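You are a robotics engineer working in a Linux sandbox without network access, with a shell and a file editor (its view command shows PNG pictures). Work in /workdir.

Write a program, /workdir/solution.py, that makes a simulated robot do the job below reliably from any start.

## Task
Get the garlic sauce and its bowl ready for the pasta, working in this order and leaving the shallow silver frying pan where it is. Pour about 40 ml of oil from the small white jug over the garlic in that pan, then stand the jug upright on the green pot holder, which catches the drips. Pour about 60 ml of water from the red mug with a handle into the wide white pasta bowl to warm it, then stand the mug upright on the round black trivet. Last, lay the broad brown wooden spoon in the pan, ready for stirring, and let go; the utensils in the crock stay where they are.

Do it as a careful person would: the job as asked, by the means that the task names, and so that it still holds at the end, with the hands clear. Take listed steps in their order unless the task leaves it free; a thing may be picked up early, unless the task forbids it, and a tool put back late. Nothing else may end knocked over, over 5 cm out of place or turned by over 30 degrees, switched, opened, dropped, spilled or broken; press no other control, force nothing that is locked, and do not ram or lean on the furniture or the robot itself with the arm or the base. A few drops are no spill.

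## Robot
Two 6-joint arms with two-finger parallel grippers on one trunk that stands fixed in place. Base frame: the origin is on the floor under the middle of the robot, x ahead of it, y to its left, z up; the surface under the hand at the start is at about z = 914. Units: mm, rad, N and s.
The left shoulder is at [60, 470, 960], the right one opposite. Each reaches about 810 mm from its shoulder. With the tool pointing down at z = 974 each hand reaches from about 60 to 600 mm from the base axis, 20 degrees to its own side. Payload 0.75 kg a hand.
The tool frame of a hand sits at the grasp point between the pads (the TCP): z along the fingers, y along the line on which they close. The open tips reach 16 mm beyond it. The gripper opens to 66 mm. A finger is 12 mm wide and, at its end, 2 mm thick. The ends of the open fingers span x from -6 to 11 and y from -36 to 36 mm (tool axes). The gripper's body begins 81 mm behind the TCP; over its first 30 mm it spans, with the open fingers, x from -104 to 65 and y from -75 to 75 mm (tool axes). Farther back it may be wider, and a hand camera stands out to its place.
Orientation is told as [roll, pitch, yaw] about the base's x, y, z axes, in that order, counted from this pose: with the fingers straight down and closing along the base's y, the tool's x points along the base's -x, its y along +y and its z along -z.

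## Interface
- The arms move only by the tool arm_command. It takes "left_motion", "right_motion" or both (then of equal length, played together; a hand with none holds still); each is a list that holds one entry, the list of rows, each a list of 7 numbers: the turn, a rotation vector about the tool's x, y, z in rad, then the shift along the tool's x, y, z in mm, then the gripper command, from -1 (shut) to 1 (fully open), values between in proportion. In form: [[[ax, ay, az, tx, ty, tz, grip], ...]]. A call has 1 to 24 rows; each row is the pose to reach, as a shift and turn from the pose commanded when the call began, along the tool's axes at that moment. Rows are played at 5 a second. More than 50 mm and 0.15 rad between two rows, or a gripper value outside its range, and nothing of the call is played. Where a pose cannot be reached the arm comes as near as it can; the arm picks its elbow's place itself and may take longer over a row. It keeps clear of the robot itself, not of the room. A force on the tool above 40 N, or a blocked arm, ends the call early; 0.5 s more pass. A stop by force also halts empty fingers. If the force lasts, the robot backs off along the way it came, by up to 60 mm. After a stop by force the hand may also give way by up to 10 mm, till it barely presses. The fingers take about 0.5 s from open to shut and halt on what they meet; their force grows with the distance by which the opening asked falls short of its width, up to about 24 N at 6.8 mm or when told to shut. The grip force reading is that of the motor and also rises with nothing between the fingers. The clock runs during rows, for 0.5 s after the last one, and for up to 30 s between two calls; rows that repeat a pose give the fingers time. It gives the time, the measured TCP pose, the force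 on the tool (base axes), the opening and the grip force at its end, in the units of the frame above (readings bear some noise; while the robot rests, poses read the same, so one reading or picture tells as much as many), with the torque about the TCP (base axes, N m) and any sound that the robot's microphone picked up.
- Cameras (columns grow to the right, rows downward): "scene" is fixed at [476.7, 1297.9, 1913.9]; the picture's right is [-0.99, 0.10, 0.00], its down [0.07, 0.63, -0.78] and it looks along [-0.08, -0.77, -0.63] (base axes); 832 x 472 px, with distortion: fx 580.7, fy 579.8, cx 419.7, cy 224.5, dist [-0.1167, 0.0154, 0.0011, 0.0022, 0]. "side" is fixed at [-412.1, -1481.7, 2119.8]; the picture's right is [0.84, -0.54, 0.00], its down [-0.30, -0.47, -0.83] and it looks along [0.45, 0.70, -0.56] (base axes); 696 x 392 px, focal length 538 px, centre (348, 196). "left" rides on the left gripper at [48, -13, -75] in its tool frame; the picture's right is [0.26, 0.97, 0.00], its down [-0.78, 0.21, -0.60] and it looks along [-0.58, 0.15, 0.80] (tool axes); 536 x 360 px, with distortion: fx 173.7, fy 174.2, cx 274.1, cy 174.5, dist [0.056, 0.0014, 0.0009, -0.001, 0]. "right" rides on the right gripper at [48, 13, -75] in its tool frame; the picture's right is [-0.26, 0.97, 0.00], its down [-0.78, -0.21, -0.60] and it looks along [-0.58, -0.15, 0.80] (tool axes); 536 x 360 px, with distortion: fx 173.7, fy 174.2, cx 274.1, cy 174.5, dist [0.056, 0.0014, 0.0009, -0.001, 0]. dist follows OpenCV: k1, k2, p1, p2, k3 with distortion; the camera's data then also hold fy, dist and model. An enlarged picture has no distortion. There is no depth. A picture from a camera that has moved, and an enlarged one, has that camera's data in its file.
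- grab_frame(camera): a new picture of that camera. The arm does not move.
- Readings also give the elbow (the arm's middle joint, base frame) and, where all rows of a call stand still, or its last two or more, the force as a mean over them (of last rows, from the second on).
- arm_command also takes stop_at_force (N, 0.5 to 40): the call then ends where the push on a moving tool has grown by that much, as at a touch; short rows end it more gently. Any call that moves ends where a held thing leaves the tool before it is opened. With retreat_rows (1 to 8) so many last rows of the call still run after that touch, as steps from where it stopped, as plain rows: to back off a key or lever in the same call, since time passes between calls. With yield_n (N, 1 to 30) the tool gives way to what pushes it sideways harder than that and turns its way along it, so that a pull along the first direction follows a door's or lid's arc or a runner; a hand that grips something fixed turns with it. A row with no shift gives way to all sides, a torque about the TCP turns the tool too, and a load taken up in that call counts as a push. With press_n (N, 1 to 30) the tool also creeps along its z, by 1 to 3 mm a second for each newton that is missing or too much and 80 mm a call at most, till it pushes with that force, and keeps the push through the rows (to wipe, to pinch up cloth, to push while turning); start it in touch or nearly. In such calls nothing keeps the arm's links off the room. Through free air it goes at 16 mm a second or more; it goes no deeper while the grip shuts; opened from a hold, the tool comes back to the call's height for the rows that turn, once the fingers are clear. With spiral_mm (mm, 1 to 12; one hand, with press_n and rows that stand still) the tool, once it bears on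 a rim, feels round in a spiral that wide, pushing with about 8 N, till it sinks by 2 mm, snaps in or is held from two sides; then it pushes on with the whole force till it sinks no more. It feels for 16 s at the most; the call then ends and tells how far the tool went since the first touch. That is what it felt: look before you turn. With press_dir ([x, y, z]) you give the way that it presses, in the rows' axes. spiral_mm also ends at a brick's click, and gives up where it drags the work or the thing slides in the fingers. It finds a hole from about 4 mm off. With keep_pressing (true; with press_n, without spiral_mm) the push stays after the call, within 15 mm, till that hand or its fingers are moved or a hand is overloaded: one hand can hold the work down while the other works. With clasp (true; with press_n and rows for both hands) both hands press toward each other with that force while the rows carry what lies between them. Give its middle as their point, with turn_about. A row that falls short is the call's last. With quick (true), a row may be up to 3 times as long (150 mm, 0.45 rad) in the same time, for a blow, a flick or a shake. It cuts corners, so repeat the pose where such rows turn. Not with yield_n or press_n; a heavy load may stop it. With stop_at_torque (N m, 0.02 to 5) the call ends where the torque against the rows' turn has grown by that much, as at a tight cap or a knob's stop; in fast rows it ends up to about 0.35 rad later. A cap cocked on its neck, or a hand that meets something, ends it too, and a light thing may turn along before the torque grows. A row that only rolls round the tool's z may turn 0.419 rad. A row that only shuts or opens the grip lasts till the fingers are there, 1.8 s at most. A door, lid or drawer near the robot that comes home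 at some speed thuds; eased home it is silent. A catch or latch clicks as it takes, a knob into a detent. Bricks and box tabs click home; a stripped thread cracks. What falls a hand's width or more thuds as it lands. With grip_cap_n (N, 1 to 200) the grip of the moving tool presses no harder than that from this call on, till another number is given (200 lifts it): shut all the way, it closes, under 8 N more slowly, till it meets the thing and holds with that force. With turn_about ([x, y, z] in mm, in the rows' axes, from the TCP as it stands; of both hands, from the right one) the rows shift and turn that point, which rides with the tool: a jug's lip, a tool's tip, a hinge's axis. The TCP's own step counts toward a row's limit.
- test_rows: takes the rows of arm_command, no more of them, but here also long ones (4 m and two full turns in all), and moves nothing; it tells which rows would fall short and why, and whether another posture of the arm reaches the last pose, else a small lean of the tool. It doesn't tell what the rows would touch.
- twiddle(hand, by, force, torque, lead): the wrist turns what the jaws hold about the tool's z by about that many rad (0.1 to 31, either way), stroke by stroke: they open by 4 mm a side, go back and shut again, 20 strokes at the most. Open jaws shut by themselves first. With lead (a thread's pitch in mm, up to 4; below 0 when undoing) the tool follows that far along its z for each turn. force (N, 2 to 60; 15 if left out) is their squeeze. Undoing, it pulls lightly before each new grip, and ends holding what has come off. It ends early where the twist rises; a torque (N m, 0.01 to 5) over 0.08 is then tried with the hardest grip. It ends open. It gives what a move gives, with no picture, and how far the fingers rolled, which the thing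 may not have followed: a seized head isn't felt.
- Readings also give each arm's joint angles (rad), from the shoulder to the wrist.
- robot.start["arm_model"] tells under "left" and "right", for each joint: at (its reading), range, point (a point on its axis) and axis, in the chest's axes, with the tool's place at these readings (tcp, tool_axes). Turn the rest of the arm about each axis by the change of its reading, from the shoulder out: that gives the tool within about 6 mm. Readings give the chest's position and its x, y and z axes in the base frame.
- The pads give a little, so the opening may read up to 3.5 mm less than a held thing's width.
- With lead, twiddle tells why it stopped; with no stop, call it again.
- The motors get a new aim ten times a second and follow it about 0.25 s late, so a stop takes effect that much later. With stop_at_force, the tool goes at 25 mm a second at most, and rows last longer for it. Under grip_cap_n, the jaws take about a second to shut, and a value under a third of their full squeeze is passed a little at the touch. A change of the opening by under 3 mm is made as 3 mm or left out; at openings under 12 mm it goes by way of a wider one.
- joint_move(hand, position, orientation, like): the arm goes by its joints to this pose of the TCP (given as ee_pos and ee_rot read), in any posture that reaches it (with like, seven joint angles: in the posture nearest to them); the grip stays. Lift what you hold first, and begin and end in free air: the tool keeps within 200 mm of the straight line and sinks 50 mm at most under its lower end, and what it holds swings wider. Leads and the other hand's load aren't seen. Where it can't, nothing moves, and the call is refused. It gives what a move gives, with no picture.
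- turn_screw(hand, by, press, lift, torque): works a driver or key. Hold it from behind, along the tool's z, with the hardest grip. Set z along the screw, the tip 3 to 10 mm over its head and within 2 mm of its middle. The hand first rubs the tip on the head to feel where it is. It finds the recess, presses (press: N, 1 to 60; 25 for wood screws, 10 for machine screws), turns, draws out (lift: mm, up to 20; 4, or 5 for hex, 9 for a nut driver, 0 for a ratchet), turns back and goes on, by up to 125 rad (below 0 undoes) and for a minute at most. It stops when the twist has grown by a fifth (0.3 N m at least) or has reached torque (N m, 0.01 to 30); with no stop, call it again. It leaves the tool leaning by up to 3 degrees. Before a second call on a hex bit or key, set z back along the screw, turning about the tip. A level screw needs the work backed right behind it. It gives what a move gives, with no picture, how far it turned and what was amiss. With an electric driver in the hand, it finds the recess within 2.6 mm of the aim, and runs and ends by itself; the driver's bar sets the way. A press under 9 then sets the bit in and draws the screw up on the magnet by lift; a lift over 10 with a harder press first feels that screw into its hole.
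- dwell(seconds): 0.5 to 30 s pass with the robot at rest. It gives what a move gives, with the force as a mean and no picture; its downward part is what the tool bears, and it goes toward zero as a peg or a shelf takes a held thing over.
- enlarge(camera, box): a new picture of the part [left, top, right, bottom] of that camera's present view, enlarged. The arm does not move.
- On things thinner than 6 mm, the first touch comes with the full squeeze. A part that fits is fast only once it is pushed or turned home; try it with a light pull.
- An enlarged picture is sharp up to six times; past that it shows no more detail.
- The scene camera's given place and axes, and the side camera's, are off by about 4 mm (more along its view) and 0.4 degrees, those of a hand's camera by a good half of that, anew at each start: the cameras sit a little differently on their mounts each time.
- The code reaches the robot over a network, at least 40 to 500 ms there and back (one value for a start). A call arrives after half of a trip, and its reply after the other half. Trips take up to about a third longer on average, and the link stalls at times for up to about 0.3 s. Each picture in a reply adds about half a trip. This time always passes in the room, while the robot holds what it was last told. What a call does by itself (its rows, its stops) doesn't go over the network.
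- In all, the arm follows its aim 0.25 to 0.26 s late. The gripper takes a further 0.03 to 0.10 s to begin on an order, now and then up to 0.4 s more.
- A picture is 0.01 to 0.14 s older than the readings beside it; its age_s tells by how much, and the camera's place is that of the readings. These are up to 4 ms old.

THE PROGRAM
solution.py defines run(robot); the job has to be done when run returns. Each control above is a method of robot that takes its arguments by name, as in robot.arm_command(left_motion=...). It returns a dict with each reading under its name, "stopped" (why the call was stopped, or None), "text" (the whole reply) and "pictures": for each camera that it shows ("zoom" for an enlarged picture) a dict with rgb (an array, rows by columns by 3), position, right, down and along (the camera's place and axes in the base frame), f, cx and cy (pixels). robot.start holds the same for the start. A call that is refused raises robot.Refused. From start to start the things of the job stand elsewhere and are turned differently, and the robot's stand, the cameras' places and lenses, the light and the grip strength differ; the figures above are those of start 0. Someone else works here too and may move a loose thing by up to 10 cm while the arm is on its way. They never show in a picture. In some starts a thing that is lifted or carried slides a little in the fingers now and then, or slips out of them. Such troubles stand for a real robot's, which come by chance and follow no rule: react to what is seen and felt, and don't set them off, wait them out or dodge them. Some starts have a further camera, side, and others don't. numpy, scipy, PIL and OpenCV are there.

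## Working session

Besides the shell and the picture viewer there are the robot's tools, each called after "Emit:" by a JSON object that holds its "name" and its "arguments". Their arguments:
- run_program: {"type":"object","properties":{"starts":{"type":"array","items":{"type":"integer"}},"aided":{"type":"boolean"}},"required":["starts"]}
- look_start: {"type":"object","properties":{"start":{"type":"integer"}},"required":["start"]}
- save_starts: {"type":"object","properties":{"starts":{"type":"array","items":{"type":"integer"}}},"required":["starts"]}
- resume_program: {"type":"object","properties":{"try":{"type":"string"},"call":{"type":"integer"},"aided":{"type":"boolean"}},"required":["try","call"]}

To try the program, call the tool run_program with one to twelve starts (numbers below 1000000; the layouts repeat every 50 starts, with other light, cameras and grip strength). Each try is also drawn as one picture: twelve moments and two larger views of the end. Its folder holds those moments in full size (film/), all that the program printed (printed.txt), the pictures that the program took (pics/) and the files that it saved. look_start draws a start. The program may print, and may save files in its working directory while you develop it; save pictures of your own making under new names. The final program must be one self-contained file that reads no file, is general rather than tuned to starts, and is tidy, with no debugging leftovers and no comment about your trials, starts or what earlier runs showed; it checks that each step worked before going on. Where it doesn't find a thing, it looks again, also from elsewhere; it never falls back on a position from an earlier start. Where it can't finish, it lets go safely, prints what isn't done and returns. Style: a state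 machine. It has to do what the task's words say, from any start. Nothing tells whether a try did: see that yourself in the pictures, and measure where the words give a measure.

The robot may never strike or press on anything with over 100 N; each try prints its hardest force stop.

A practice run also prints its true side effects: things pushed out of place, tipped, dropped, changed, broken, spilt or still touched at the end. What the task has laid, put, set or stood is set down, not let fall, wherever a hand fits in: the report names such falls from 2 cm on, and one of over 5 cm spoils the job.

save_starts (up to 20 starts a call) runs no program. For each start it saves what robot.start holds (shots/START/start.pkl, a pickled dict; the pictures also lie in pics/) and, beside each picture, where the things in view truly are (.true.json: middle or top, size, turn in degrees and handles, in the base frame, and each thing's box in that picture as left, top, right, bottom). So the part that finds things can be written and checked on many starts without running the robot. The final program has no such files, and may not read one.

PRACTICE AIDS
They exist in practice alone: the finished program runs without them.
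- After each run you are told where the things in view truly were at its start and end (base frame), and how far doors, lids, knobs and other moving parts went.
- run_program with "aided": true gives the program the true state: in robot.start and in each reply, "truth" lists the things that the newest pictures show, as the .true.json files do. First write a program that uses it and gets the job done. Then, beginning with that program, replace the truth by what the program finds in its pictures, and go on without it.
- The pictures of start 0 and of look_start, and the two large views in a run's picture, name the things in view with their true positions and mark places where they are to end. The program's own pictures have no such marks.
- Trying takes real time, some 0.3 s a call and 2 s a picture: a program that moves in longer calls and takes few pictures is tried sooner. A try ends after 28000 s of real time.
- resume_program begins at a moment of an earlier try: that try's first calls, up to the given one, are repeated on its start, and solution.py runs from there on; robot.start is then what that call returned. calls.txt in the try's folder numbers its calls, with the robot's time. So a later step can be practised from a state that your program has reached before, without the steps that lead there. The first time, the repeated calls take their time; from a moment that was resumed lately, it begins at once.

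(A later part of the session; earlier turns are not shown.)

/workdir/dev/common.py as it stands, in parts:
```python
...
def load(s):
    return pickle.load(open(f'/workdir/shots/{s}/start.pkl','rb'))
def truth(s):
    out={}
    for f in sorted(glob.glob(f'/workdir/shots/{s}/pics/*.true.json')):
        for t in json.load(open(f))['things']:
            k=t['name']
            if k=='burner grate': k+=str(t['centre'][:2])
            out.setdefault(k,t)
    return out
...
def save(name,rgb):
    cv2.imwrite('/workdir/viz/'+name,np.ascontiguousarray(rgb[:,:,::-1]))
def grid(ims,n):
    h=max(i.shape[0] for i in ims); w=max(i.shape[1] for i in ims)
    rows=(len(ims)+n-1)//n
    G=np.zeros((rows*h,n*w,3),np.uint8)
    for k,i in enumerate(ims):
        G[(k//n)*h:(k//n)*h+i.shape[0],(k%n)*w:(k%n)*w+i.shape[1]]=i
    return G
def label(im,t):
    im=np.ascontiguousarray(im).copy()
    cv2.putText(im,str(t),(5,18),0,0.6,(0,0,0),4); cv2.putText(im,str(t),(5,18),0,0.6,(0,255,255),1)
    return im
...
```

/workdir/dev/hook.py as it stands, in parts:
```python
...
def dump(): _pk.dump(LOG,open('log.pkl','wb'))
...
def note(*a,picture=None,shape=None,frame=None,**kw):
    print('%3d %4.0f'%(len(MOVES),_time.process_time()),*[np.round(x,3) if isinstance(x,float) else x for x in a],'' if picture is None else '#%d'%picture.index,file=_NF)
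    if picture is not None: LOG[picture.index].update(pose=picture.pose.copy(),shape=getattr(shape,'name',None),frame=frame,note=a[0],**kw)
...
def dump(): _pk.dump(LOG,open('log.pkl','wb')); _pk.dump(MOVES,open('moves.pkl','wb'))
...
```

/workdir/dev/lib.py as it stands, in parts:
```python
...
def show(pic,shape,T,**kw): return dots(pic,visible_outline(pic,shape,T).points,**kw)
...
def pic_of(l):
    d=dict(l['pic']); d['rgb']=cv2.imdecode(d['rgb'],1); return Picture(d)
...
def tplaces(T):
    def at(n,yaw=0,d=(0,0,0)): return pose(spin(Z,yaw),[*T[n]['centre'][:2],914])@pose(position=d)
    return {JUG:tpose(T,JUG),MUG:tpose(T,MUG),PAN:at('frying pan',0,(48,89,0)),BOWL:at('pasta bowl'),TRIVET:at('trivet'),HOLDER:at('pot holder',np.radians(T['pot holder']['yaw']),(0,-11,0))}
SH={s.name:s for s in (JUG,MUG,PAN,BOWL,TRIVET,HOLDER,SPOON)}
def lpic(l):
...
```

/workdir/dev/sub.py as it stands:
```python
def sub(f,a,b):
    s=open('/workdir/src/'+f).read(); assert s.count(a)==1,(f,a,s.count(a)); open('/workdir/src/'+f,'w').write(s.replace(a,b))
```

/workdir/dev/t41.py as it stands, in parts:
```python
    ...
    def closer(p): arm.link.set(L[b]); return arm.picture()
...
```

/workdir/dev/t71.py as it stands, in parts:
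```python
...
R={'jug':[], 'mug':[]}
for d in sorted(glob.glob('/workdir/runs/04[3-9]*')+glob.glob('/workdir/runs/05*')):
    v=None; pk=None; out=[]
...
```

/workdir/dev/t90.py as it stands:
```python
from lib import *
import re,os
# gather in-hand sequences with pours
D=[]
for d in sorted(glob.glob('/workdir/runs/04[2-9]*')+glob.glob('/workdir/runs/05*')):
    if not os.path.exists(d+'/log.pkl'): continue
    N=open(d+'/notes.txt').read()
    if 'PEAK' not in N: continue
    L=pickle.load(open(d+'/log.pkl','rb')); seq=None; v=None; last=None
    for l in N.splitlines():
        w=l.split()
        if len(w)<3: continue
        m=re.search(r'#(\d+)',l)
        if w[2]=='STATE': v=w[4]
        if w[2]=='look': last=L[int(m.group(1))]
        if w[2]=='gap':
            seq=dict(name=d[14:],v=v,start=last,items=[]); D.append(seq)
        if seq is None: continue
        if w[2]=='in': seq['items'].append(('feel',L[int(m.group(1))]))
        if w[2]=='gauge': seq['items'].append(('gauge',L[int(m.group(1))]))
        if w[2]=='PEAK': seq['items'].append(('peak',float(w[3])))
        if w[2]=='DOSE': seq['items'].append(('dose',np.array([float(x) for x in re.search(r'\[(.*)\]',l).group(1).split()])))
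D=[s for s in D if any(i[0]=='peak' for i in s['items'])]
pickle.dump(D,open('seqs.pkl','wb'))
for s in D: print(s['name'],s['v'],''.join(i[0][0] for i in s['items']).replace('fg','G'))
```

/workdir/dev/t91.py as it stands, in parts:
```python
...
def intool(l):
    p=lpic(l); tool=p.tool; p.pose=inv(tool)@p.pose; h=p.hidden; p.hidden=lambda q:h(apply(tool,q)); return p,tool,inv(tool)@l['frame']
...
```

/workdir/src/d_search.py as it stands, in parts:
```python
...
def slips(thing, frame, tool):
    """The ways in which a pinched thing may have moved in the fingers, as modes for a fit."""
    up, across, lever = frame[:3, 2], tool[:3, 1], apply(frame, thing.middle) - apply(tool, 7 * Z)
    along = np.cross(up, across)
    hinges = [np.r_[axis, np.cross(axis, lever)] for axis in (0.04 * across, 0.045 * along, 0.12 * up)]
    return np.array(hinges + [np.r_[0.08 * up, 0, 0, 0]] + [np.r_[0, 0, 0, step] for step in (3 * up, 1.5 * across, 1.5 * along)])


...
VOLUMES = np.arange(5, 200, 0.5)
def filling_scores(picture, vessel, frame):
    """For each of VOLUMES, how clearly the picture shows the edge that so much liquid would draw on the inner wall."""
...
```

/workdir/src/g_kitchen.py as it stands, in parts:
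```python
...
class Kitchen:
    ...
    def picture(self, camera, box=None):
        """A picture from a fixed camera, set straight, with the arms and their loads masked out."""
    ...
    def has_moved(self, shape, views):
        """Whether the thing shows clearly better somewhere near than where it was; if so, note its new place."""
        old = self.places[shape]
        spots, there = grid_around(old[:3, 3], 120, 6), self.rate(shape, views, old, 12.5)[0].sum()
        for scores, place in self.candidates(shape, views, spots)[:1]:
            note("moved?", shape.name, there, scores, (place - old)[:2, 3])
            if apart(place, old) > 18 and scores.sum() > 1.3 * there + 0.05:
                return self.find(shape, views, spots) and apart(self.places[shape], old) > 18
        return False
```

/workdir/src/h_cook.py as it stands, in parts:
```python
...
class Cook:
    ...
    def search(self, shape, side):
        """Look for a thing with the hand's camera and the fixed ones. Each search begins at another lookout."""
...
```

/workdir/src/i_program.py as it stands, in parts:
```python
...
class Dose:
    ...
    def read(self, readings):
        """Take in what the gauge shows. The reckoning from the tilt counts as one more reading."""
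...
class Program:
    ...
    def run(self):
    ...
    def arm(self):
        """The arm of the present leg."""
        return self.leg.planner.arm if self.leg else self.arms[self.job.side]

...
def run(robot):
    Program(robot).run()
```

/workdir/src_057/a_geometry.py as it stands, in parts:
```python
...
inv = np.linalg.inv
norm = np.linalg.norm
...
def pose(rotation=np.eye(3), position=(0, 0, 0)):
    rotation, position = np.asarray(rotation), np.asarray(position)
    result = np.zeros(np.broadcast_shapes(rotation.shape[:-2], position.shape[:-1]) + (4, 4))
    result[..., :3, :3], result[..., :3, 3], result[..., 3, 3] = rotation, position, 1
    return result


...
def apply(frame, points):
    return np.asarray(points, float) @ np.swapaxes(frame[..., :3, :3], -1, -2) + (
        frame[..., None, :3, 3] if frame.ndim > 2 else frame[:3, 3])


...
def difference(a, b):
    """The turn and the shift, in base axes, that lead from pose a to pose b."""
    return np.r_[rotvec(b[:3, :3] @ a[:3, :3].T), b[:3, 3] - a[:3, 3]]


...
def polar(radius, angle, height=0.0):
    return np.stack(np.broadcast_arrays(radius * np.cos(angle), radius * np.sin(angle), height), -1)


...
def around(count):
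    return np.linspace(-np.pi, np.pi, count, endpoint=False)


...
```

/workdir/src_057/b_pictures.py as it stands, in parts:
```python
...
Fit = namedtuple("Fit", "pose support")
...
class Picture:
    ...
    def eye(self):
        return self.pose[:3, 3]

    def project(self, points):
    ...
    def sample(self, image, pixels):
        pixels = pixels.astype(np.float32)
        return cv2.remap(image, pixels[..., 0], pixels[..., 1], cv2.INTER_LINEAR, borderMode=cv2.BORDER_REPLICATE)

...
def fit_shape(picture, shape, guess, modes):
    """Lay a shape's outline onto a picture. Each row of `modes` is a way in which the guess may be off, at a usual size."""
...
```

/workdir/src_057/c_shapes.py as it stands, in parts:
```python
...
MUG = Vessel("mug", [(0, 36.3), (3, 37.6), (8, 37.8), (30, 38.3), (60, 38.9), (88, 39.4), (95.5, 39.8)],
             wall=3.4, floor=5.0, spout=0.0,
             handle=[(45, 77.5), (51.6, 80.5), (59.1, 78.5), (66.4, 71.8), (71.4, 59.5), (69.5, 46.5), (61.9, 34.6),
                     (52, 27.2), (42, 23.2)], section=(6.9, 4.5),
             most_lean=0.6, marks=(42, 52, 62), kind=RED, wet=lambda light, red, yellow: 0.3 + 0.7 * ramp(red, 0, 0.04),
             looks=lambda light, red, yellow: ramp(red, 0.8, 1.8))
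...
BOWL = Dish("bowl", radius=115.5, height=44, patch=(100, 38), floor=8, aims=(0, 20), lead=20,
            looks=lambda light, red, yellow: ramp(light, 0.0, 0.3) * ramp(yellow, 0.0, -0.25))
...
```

View /workdir/viz/a.png

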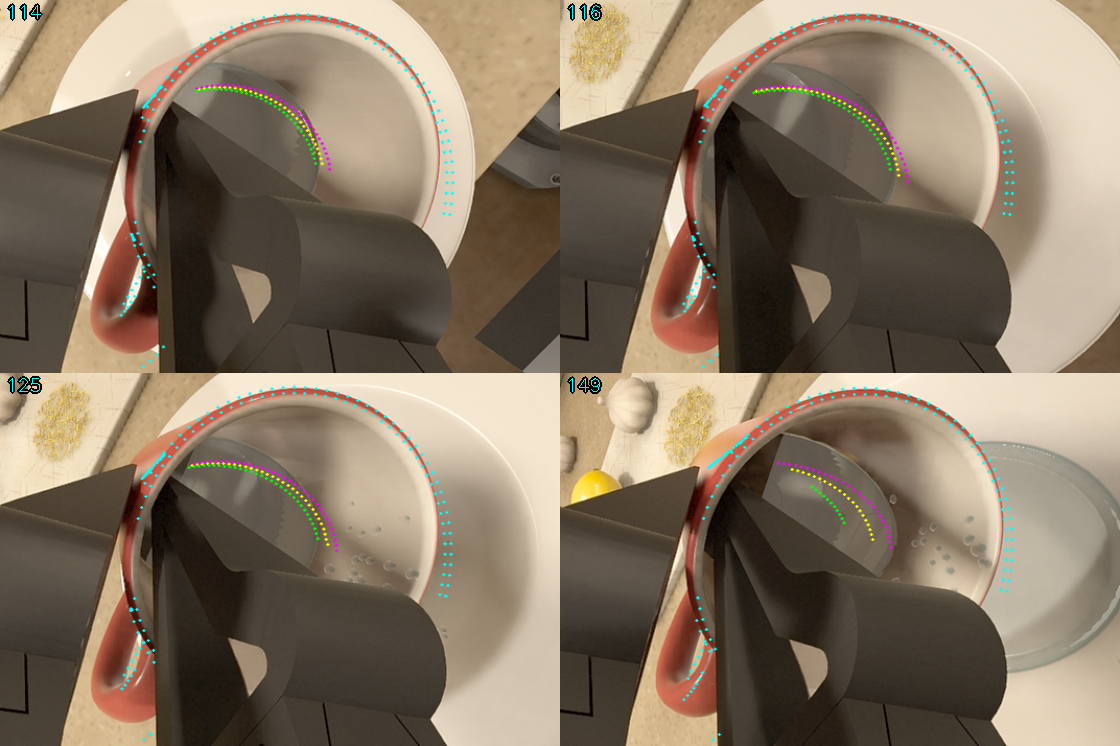

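```bash
cd /workdir/dev; export OMP_NUM_THREADS=1; python3 t90.py | wc -l; cat > t97.py <<'E'
from t91 import *
import warnings; warnings.simplefilter('ignore')
def gz(l):
    p,tool,T=intool(l); return p,lpic(l),tool,T
def judge(P,V,F,r):
    s=filling_scores(P,V,F); return s.max(),VOLUMES[s.argmax()]
if __name__=='__main__':
  out=[]
  for s in [s for s in D if s['v']=='mug'][int(sys.argv[1])::2]:
    V=SH[s['v']]; G=[i[1] for i in s['items'] if i[0]=='gauge']
    l=G[4]; p,P,tool,T=gz(l); row=[]
    row.append((fit_shape(p,V,T,slips(V,T,np.eye(4))*1e-3).support,0,*judge(P,V,tool@T,0)))
    f=Fit(T,0)
    for it in range(3):
        f=fit_shape(p,V,f.pose,slips(V,f.pose,np.eye(4))*2)
        if it!=1: row.append((f.support,np.degrees(norm(difference(T,f.pose)[:3])),*judge(P,V,tool@f.pose,0)))
    print(s['name'],' | '.join('%.2f %4.1f %.2f %3.0f'%r for r in row),flush=True)
E
time (python3 t97.py 0 > o0.txt & python3 t97.py 1 > o1.txt; wait); sort o0.txt o1.txt
```

```text
89
043_start3 0.53  0.0 0.31  56 | 0.53  1.1 0.25  56 | 0.54  1.6 0.51  57
045_start16 0.52  0.0 0.42  70 | 0.55  2.6 0.59  66 | 0.55  3.0 0.59  67
045_start18 0.44  0.0 0.53  45 | 0.43  2.0 0.36  46 | 0.43  2.0 0.49  44
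045_start30 0.43  0.0 0.48  28 | 0.44  0.3 0.50  28 | 0.44  0.3 0.50  28
046_start18 0.56  0.0 0.57  50 | 0.56  0.5 0.59  49 | 0.57  0.7 0.59  48
046_start24 0.41  0.0 0.42 108 | 0.41  1.4 0.51 106 | 0.42  3.0 0.44 110
046_start30 0.44  0.0 0.46  45 | 0.48  1.0 0.31  46 | 0.49  1.9 0.35  44
048_start2 0.43  0.0 0.51  60 | 0.44  0.4 0.52  61 | 0.44  0.4 0.52  61
051_start11 0.49  0.0 0.58  66 | 0.49  0.7 0.58  66 | 0.49  0.8 0.58  66
051_start13 0.45  0.0 0.59  30 | 0.41  2.7 0.54  28 | 0.45  4.5 0.22  16
051_start3 0.46  0.0 0.61  54 | 0.48  0.5 0.59  55 | 0.48  0.7 0.60  54
051_start5 0.45  0.0 0.52  46 | 0.46  0.5 0.51  47 | 0.45  2.4 0.29  34
051_start7 0.36  0.0 0.30  65 | 0.48  3.6 0.49  62 | 0.49  3.6 0.48  62
051_start9 0.45  0.0 0.54  67 | 0.46  2.5 0.53  67 | 0.46  1.0 0.54  66
052_start12 0.54  0.0 0.31 118 | 0.52  1.7 0.27  74 | 0.53  4.0 0.41  66
052_start2 0.51  0.0 0.48  72 | 0.52  2.5 0.41  70 | 0.55  4.3 0.55  66
052_start25 0.47  0.0 0.54  52 | 0.48  0.3 0.52  53 | 0.48  0.3 0.53  52
052_start30 0.48  0.0 0.38 119 | 0.47  0.6 0.36 120 | 0.46  2.5 0.43 102
052_start34 0.48  0.0 0.55  44 | 0.50  0.6 0.57  44 | 0.50  0.7 0.56  44
052_start39 0.41  0.0 0.27  70 | 0.39  4.1 0.59  64 | 0.39  5.5 0.46  56
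053_start100 0.43  0.0 0.58  40 | 0.42  0.8 0.58  40 | 0.42  1.0 0.57  40
053_start101 0.57  0.0 0.45  70 | 0.60  0.3 0.47  72 | 0.60  0.5 0.49  72
053_start104 0.46  0.0 0.45  86 | 0.49  1.5 0.52  85 | 0.47  2.9 0.55  82
053_start106 0.57  0.0 0.55  30 | 0.57  1.2 0.53  30 | 0.57  1.5 0.50  30
053_start108 0.60  0.0 0.45  90 | 0.58  1.3 0.53  88 | 0.57  2.3 0.52  87
053_start110 0.39  0.0 0.61  32 | 0.41  0.4 0.60  32 | 0.42  0.8 0.59  33
055_start100 0.52  0.0 0.62  48 | 0.51  2.3 0.59  44 | 0.53  4.4 0.42  33
055_start101 0.46  0.0 0.13  58 | 0.45  2.0 0.18  58 | 0.48  4.5 0.24  62
055_start114 0.41  0.0 0.55  81 | 0.39  2.3 0.50  78 | 0.43  2.5 0.51  80
055_start115 0.56  0.0 0.36  66 | 0.55  2.5 0.23  71 | 0.55  6.2 0.14  55
055_start117 0.45  0.0 0.57  40 | 0.48  0.9 0.56  42 | 0.48  1.5 0.55  42
055_start119 0.44  0.0 0.57  86 | 0.41  2.3 0.56  84 | 0.43  3.0 0.56  86
057_start102 0.35  0.0 0.55  32 | 0.32  1.1 0.50  31 | 0.36  0.9 0.52  33
057_start120 0.51  0.0 0.32  50 | 0.51  2.6 0.30  48 | 0.49  3.7 0.34  46
057_start121 0.42  0.0 0.33  62 | 0.45  3.9 0.60  54 | 0.46  5.5 0.34  36
057_start122 0.43  0.0 0.54  52 | 0.43  1.5 0.56  51 | 0.43  1.8 0.55  50
057_start123 0.56  0.0 0.61  71 | 0.52  0.8 0.58  71 | 0.54  0.7 0.60  73
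057_start126 0.58  0.0 0.36  58 | 0.60  3.2 0.19  57 | 0.58  3.9 0.18  64
057_start128 0.52  0.0 0.51  68 | 0.53  4.0 0.22  68 | 0.55  4.2 0.21  70
059_start132 0.38  0.0 0.08  67 | 0.38  5.9 0.23  50 | 0.54 11.0 0.50  51
059_start133 0.45  0.0 0.49  82 | 0.46  2.0 0.48  81 | 0.47  3.2 0.48  81
059_start135 0.50  0.0 0.58  63 | 0.52  1.0 0.58  64 | 0.52  1.5 0.57  62
059_start136 0.45  0.0 0.46  80 | 0.52  5.6 0.17  78 | 0.49 10.5 0.15 196
real	0m22.852s
user	0m42.358s
sys	0m1.714s
```

```bash
cd /workdir/dev; grep -l -i "bowl" *.py | tr '\n' ' '; echo; head -c 1500 lev.py; echo ....; for f in t60 t61 t62 t63 t64 t70 t72 t73; do echo "## $f"; head -c 420 $f.py; echo; done; ls ../runs/059_start132 ../runs/059_start132/film | tr '\n' ' '
```

```text
circ.py e12.py e13.py e14.py e14a.py e20.py e21.py e23.py e6.py e7.py e9.py lib.py st.py t36.py t4b.py t6.py t7.py t85.py 
from lib import *
def volume_under(v,up,level): return 0.008*np.clip((level-v.cells@up)/2+.5,0,1).sum()
def level_scores(p,v,frame,up,sig):
    h,a=np.meshgrid(np.arange(v.floor+2,v.height-4,.4),around(120),indexing='ij')
    P=v.inner_wall(h,a); e=apply(inv(frame),p.eye); c=P[::5]
    s=np.repeat(v.open_to(c,e)&p.shows(apply(frame,c)),5,0)[:len(P)]
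    n3=np.cross(np.gradient(P,axis=0),np.gradient(P,axis=1)); t3=unit(np.cross(n3,up)); u3=unit(np.cross(t3,n3)); u3*=np.sign(u3@up)[...,None]
    P,t3,u3=P[s],t3[s],u3[s]; px=p.project(apply(frame,P))
    t=unit(p.project(apply(frame,P+.2*t3))-px); n=t[:,::-1]*[1,-1]; n*=np.sign((n*(p.project(apply(frame,P+.2*u3))-px)).sum(1))[:,None]
    def step(d): return np.mean([p.sample(p.colour,(px+k*d+j*d[:,::-1]*[1,-1]).reshape(-1,1,2))[:,0]*np.sign(k) for k in (-3,-1.5,1.5,3) for j in (-3,0,3)],0)*2
    A,B=step(n),step(t)
    st=sig(A,B)
    w=P@up; bins=np.round(w/.25).astype(int); lo=bins.min(); N=np.bincount(bins-lo); S=np.bincount(bins-lo,st)
    k=np.array([1,2,1])/4; N=np.convolve(N,k,'same'); S=np.convolve(S,k,'same')
    return (np.arange(len(N))+lo)*.25,S/(N+8),N,P,w
def anysig(A,B):
    a,b=norm(A,axis=1),norm(B,axis=1); return np.clip((a-1.5*b)/(a+.08),0,1)
def watersig(A,B):
    return anysig(A,B)*(.3+.7*ramp(A[:,1],0,.04))
def oilsig(A,B):
    return anysig(A,B)*ramp(A[:,0]-A[:,2]*.5,0,.1)
def measure(p,v,frame,sig=None):
    up=frame[2,:3]; lv,sc,N,P,w=level_scores(p,v,frame,up,sig or (oilsig if v is JUG else watersig)); ....
## t60
from lib import *
d='/workdir/runs/045_start18'
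M=pickle.load(open(d+'/moves.pkl','rb')); L=pickle.load(open(d+'/log.pkl','rb'))
for k in (117,118,119,120):
    m=M[k]
    print(k,m['read']['t'],m['read']['right_ee_pos'],[(t['name'],t['centre'],t['yaw']) for t in m['truth'] or [] if 'pan' in t['name'] or 'spoon' in t['name']])
print(L[115]['errors']['right'])
im=cv2.imread(d+'/film/10_341s.png'); print(im.shape); cv2
## t61
from lib import *
def jac(side,q):
    T=forward_kinematics(side,q)[0]; J=np.zeros((6,6))
    for i in range(6):
        d=difference(T,forward_kinematics(side,q+1e-5*np.eye(6)[i])[0])/1e-5; J[:,i]=np.r_[d[3:]/1000,d[:3]]
    return J
rows=[]
for d in sorted(glob.glob('/workdir/runs/0[34][0-9]*')):
    try: M=pickle.load(open(d+'/moves.pkl','rb'))
    except Exception: continue
    for a,m in zip(M,M[1:]):
        if
## t62
from lib import *
rows=pickle.load(open('fr.pkl','rb')); print(len(rows))
for lo,hi in ((.55,.8),(.8,.95),(.95,1.1),(1.1,1.3),(1.3,1.6)):
  for ld in (False,True):
    o=[]
    for s1,s2 in ((-1,1),(1,-1),(1,1),(-1,-1)):
        t=np.array([norm(r[5][:3]) for r in rows if not r[6] and r[7]==ld and lo<r[2][2]<hi and s1*r[3][1]>0.004 and s2*r[3][2]>0.004]); o.append('%+d%+d n%3d %-16s'%(s1,s2,len(t),np.percentile(t,[50
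## t63
from lib import *
for d in sorted(glob.glob('/workdir/runs/04[345]*')):
    M=pickle.load(open(d+'/moves.pkl','rb')); last=None; n=0
    for m in M:
        for side,l in m['load'].items():
            if l and l[0]=='mug':
                G=inv(l[1]); tang=unit(np.cross(G[:3,1],Z)); tang*=np.sign(tang@G[:3,2]); pad=apply(G,3.2*X)
                lean=np.arctan2(G[:3,2]@tang,-G[2,2]); D=MUG.height-min(apply(G,(3.2+x,
## t64
from t36 import *
s=3; p=program(s); P=p.places; P[JUG]=shifted(P[HOLDER],12*Z); P[MUG]=shifted(P[TRIVET],18*Z)
P[SPOON]=pose(spin(Y,-np.radians(21))@spin(Z,np.pi/2),[588,-494,943]); p.job=p.jobs[2]
p.plan(); leg=p.leg; print(leg.planner.care,describe(leg))
pl=Planner(leg.planner.arm,SPOON,leg.planner.blocks,1); arm=pl.arm; n=[0]
def margin(tools,frames=None,stride=.7,**k):
    q,sl=arm.joints_for(tools[0]); n[0]+=1

## t70
from st import *
for k in (45,47):
    p=state_at('050*',k,1); a=p.arms['left']; print(a.joints,a.carried[:3,3],lever('left',a.joints), 'lean',np.pi-tilt_of(a.load.in_tool))
    t=upright(a.carried)@inv(a.load.in_tool); print(a.joints_for(t), p.places[JUG][:3,3])
    VERBOSE.append(1)
    try: p.plan()
    except Trouble as e: print(e)

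## t72
from lib import *
for s,ks in ((114,range(-7,0)),(115,range(-11,0))):
    M=pickle.load(open('/workdir/runs/053_start%d/moves.pkl'%s,'rb'))
    for k in ks:
        m=M[k]; r=m['read']; print(s,len(M)+k,m['control'],len(m['args'].get('left_motion',[[]])[0]),'t %.0f'%r['t'],np.delete(r['left_joint angles'],2),np.array(r['left_ee_pos']),r['left_finger_gap'],r.get('stopped'))

## t73
from st import *
M=pickle.load(open('/workdir/runs/053_start114/moves.pkl','rb'))
for k in (95,96,97,98):
    m=M[k]; rows=np.array(m['args']['left_motion'][0]); P=m['before']['left']@pose(rot(rows[:,:3]),rows[:,3:6]); q,sl=inverse_kinematics('left',P,np.zeros(6))
    print(k,{a:b for a,b in m['read'].items() if not a.startswith(('left','right','chest'))})
    for i in range(0,len(q),5): print('  ',i,q[i],P[i,:3,3].r
../runs/059_start132: calls.txt film film.png log.pkl moves.pkl notes.txt pics printed.txt solution.py  ../runs/059_start132/film: 00_0s.png 01_39s.png 02_103s.png 03_133s.png 04_185s.png 05_233s.png 06_302s.png 07_365s.png 08_469s.png 09_522s.png 10_585s.png 11_627s.png 
```

```bash
cd /workdir/dev; export OMP_NUM_THREADS=1; cat > t98.py <<'E'
from lib import *
import re,os
# final scene pictures with water in the bowl
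W=[]
for d in sorted(glob.glob('/workdir/runs/04[3-9]*')+glob.glob('/workdir/runs/0[5-9]*')):
    if not os.path.exists(d+'/log.pkl'): continue
    N=open(d+'/notes.txt').read()
    if 'POUR mug' not in N: continue
    L=pickle.load(open(d+'/log.pkl','rb')); s=int(d.split('start')[1])%50
    if s>=40: continue
    ds=[l for l in N[N.index('GAUGE mug'):].splitlines() if 'DOSE' in l]; poured=float(ds[-1].split(']')[1].split()[0])
    last=[l for l in L if l['camera']=='scene' and not l['zoom']][-1]; first=[l for l in L if l['camera']=='scene' and not l['zoom']][0]
    W.append(dict(name=d[14:],poured=poured,last=last,first=first,centre=truth(s)['pasta bowl']['centre']))
pickle.dump(W,open('bowls.pkl','wb')); ims=[]
for w in W[-24:]:
    p=pic_of(w['last']); u=p.project(np.array([*w['centre'][:2],930.])).astype(int)
    ims.append(label(cv2.resize(p.rgb[u[1]-50:u[1]+44,u[0]-62:u[0]+62],None,fx=1.7,fy=1.7,interpolation=cv2.INTER_CUBIC),'%s %.0f'%(w['name'][9:],w['poured'])))
save('a.png',grid(ims,6)); print(len(W))
E
python3 t98.py
```

```text
43
```

View /workdir/viz/a.png

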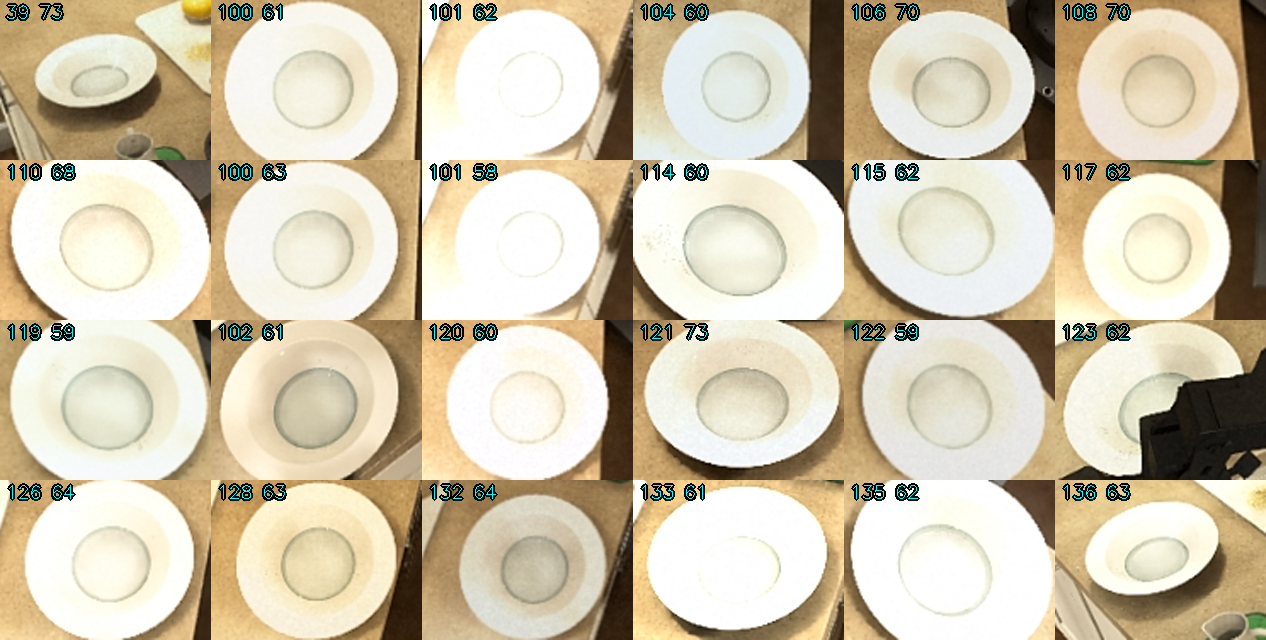

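```bash
cd /workdir/dev; export OMP_NUM_THREADS=1; cat > t99.py <<'E'
from lib import *
def disc(p,F,r0=52,h0=16,rs=np.arange(40,64,.25),hs=np.arange(8,24,1.)):
    a=around(120); g=np.log(cv2.GaussianBlur(p.rgb.astype(np.float32),(0,0),.6)[...,0]+12)
    def val(r,h,d=(0,0)): return p.sample(g,p.project(apply(F,polar(r,a,h)+[*d,0]))[None])[0]
    def score(r,h,d=(0,0)): return np.mean(np.tanh((val(r+1.5,h,d)-val(r-1.5,h,d))/.05))
    S=np.array([[score(r,h) for r in rs] for h in hs]); i,j=np.unravel_index(S.argmax(),S.shape)
    from scipy.optimize import minimize
    def sc(x): return -np.mean(val(x[0]+1.5,x[1],(x[2],x[3]))-val(x[0]-1.5,x[1],(x[2],x[3])))
    x0=np.array([rs[j],hs[i],0,0]); R=minimize(lambda x:sc([x[0],hs[i],x[1],x[2]]),[rs[j],0,0],method='Nelder-Mead',options=dict(initial_simplex=np.array([rs[j],0,0])+np.vstack([np.zeros(3),np.eye(3)*.7]),xatol=.02))
    return R.x[0],hs[i],R.x[1:],-R.fun
def bowl(p,c):
    F=pose(position=[*c[:2],914.])
    for k in (8,2): F=fit_shape(p,BOWL,F,np.eye(6)[3:5]*k).pose
    return F
if __name__=='__main__':
  W=pickle.load(open('bowls.pkl','rb')); R=[]
  for w in W:
    p=pic_of(w['last']); F=bowl(p,w['centre']); r,h,d,s=disc(p,F); R.append((w['poured'],r,h,s,w['name']))
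  for x in sorted(R,key=lambda x:x[1]): print('%5.1f r %.2f h %2.0f s %.2f %s'%x)
E
python3 t99.py | paste - - 
```

```text
 73.0 r 42.87 h 23 s 0.02 052_start39	 64.2 r 43.73 h 23 s 0.00 051_start13
 63.5 r 53.49 h 14 s 0.00 051_start11	 62.5 r 53.69 h 10 s 0.05 052_start12
 67.2 r 54.20 h 14 s 0.01 052_start30	 62.4 r 54.44 h  8 s 0.01 051_start7
 66.0 r 54.52 h 11 s 0.01 051_start9	 61.8 r 54.53 h 11 s 0.03 053_start101
 61.0 r 54.67 h 23 s 0.00 051_start3	 60.8 r 54.91 h 13 s 0.06 045_start16
 61.0 r 55.05 h 12 s 0.03 059_start133	 69.5 r 55.17 h  8 s 0.09 053_start108
 60.1 r 55.18 h 14 s 0.18 055_start114	 62.8 r 55.38 h 12 s 0.13 057_start128
 61.8 r 55.39 h 12 s 0.11 057_start123	 58.5 r 55.42 h 12 s 0.02 055_start101
 64.4 r 55.57 h 10 s 0.11 059_start132	 59.2 r 55.60 h 13 s 0.09 057_start122
 61.8 r 55.64 h 13 s 0.08 055_start117	 58.8 r 55.64 h 13 s 0.14 055_start119
 60.5 r 55.66 h 15 s 0.15 052_start2	 60.9 r 55.85 h 16 s 0.10 053_start100
 63.2 r 55.87 h 16 s 0.10 055_start100	 60.4 r 55.88 h 15 s 0.04 057_start120
 61.3 r 55.92 h 14 s 0.19 057_start102	 62.5 r 55.98 h 14 s 0.08 059_start135
 61.7 r 55.98 h 15 s 0.14 048_start2	 63.5 r 56.01 h 18 s 0.10 046_start30
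 63.8 r 56.03 h 15 s 0.13 052_start25	 61.5 r 56.03 h  8 s 0.09 043_start3
 67.5 r 56.05 h 17 s 0.12 046_start18	 63.8 r 56.06 h 17 s 0.09 057_start126
 68.2 r 56.14 h 14 s 0.09 053_start110	 61.8 r 56.14 h 16 s 0.08 055_start115
 69.8 r 56.16 h 13 s 0.12 053_start106	 67.0 r 56.23 h 12 s 0.08 052_start34
 61.4 r 56.26 h 17 s 0.12 045_start18	 59.5 r 56.27 h 16 s 0.08 053_start104
 70.2 r 56.39 h 13 s 0.11 046_start24	 73.0 r 56.43 h 15 s 0.13 057_start121
 61.9 r 56.70 h 18 s 0.10 045_start30	 61.2 r 57.06 h 10 s 0.01 051_start5
 63.0 r 57.25 h 19 s 0.09 059_start136	
```

```bash
cd /workdir/dev; export OMP_NUM_THREADS=1; cat > t100.py <<'E'
from lib import *
import re,os
K=[]
for d in sorted(glob.glob('/workdir/runs/04[3-9]*')+glob.glob('/workdir/runs/0[5-9]*')):
    if not os.path.exists(d+'/log.pkl'): continue
    N=open(d+'/notes.txt').read().splitlines(); L=None
    for i,l in enumerate(N):
        if l.split()[2:3]==['gap'] and 'look mug' in N[i-2]:
            L=L or pickle.load(open(d+'/log.pkl','rb')); K.append((d[14:],L[int(re.search(r'#(\d+)',N[i-2]).group(1))]))
pickle.dump(K,open('muglooks.pkl','wb')); print(len(K))
ims=[]
for n,l in K[::9][:6]:
    p=lpic(l); k=420/max(p.size); im=cv2.resize((255*(p.rgb/255.)**.7).astype(np.uint8),None,fx=k,fy=k,interpolation=cv2.INTER_AREA); ims.append(label(show(p,MUG,l['frame'],k=k,im=im),n)); print(p.size,p.focal,apply(inv(l['frame']),p.eye))
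save('a.png',grid(ims,3))
E
python3 t100.py
```

```text
70
[536 357] [242.3 242.3] [  1.07  25.71 171.4 ]
[536 357] [226.5 226.5] [-38.54  -6.97 170.92]
[536 357] [259.2 259.2] [-59.35  -3.24 175.68]
[536 357] [238. 238.] [  6.01  49.07 167.8 ]
[536 357] [222.6 222.6] [-24.26  16.28 173.07]
[536 357] [241.5 241.5] [-18.45  15.31 172.54]
```

View /workdir/viz/a.png

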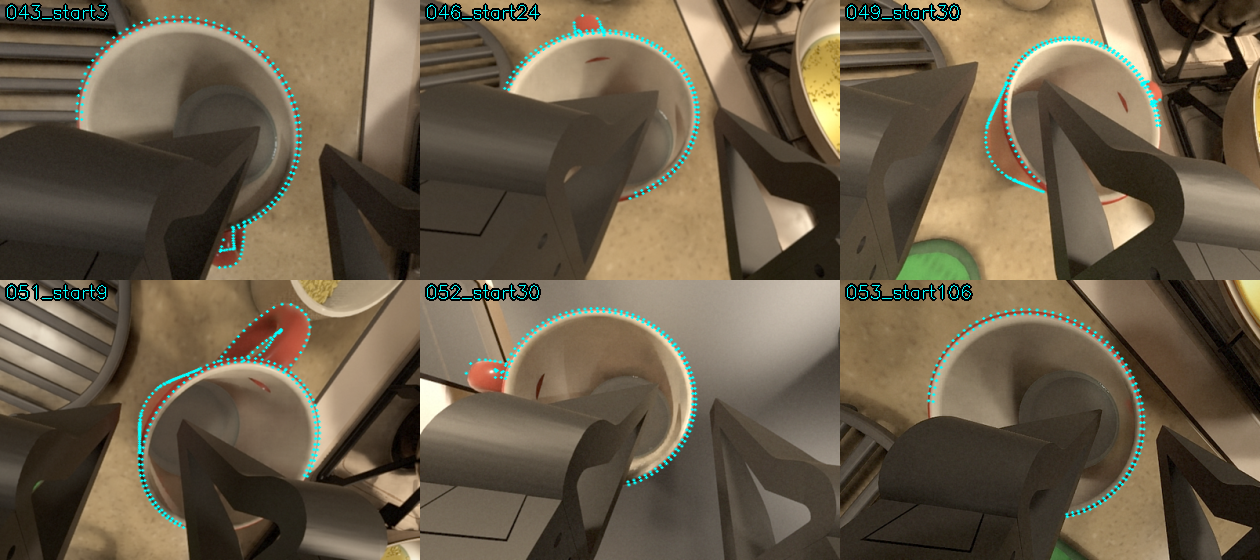

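```bash
cd /workdir/dev; export OMP_NUM_THREADS=1; cat > t101.py <<'E'
from lib import *
import re,os
K=[]
for d in sorted(glob.glob('/workdir/runs/05[1-9]*')):
    if not os.path.exists(d+'/log.pkl'): continue
    N=open(d+'/notes.txt').read()
    if 'POUR mug' not in N: continue
    L=pickle.load(open(d+'/log.pkl','rb')); N=N[:N.index('POUR mug')]; i=int(re.findall(r'#(\d+)',N)[-1])
    K.append((d[14:],L[i],[l for l in L[i+1:i+3] if l['camera'] in('scene','side')]))
pickle.dump(K,open('mugfixed.pkl','wb')); print(len(K)); ims=[]
for n,g,ls in K:
  for l in ls:
    p=pic_of(l); u=p.project(apply(g['frame'],MUG.middle)).astype(int); r=int(90*p.focal[0]/norm(p.eye-g['frame'][:3,3])); im=cv2.copyMakeBorder(p.rgb,99,99,99,99,0)[u[1]+99-r:u[1]+99+r,u[0]+99-r:u[0]+99+r]
    ims.append(label(cv2.resize(im,(125,125),interpolation=cv2.INTER_CUBIC),n[9:]+l['camera'][:2]))
save('a.png',grid(ims,10))
E
python3 t101.py
```

```text
35
```

View /workdir/viz/a.png

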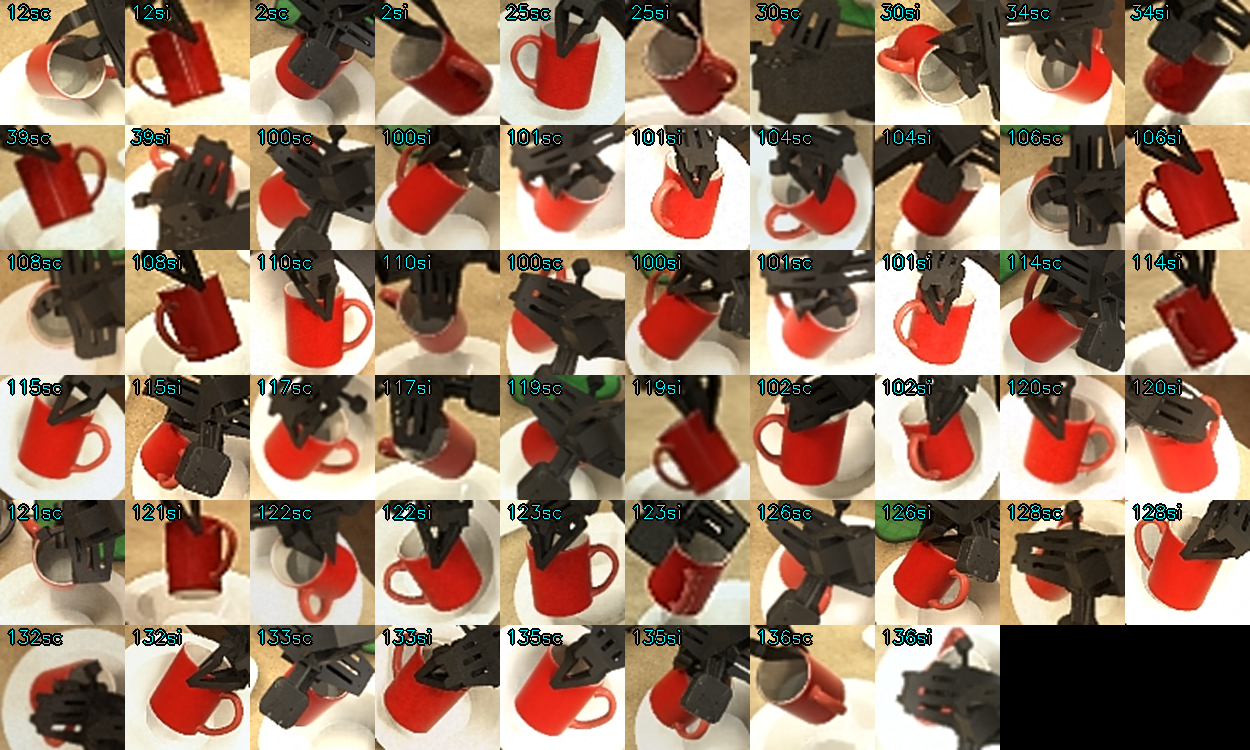

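```bash
cd /workdir/dev; python3 - <<'E'
from sub import sub
sub('g_kitchen.py','1.3 * there + 0.05','1.15 * there + 0.05')
E
cat > e26.py <<'E'
def run2(robot):
    p=Program(robot); p.jobs=p.jobs[:2]; c=p.cook; feel0=c.feel; wide={}
    def feel(arm):
        r=feel0(arm)
        if c.tipped or arm.load.picture is not getattr(c,'lastpic',None):
            for cam in c.kitchen.cameras:
                if cam not in wide: wide[cam]=c.kitchen.picture(cam)
                pic=wide[cam].closer(apply(arm.carried,1.2*(arm.load.thing.hull-arm.load.thing.middle)+arm.load.thing.middle))
                note('fixed',cam,picture=pic,shape=arm.load.thing,frame=arm.carried,tool=arm.tool)
        c.lastpic=arm.load.picture
        return r
    c.feel=feel
    p.run()
E
./mk.sh e26.py
```

```text
(no output)
```

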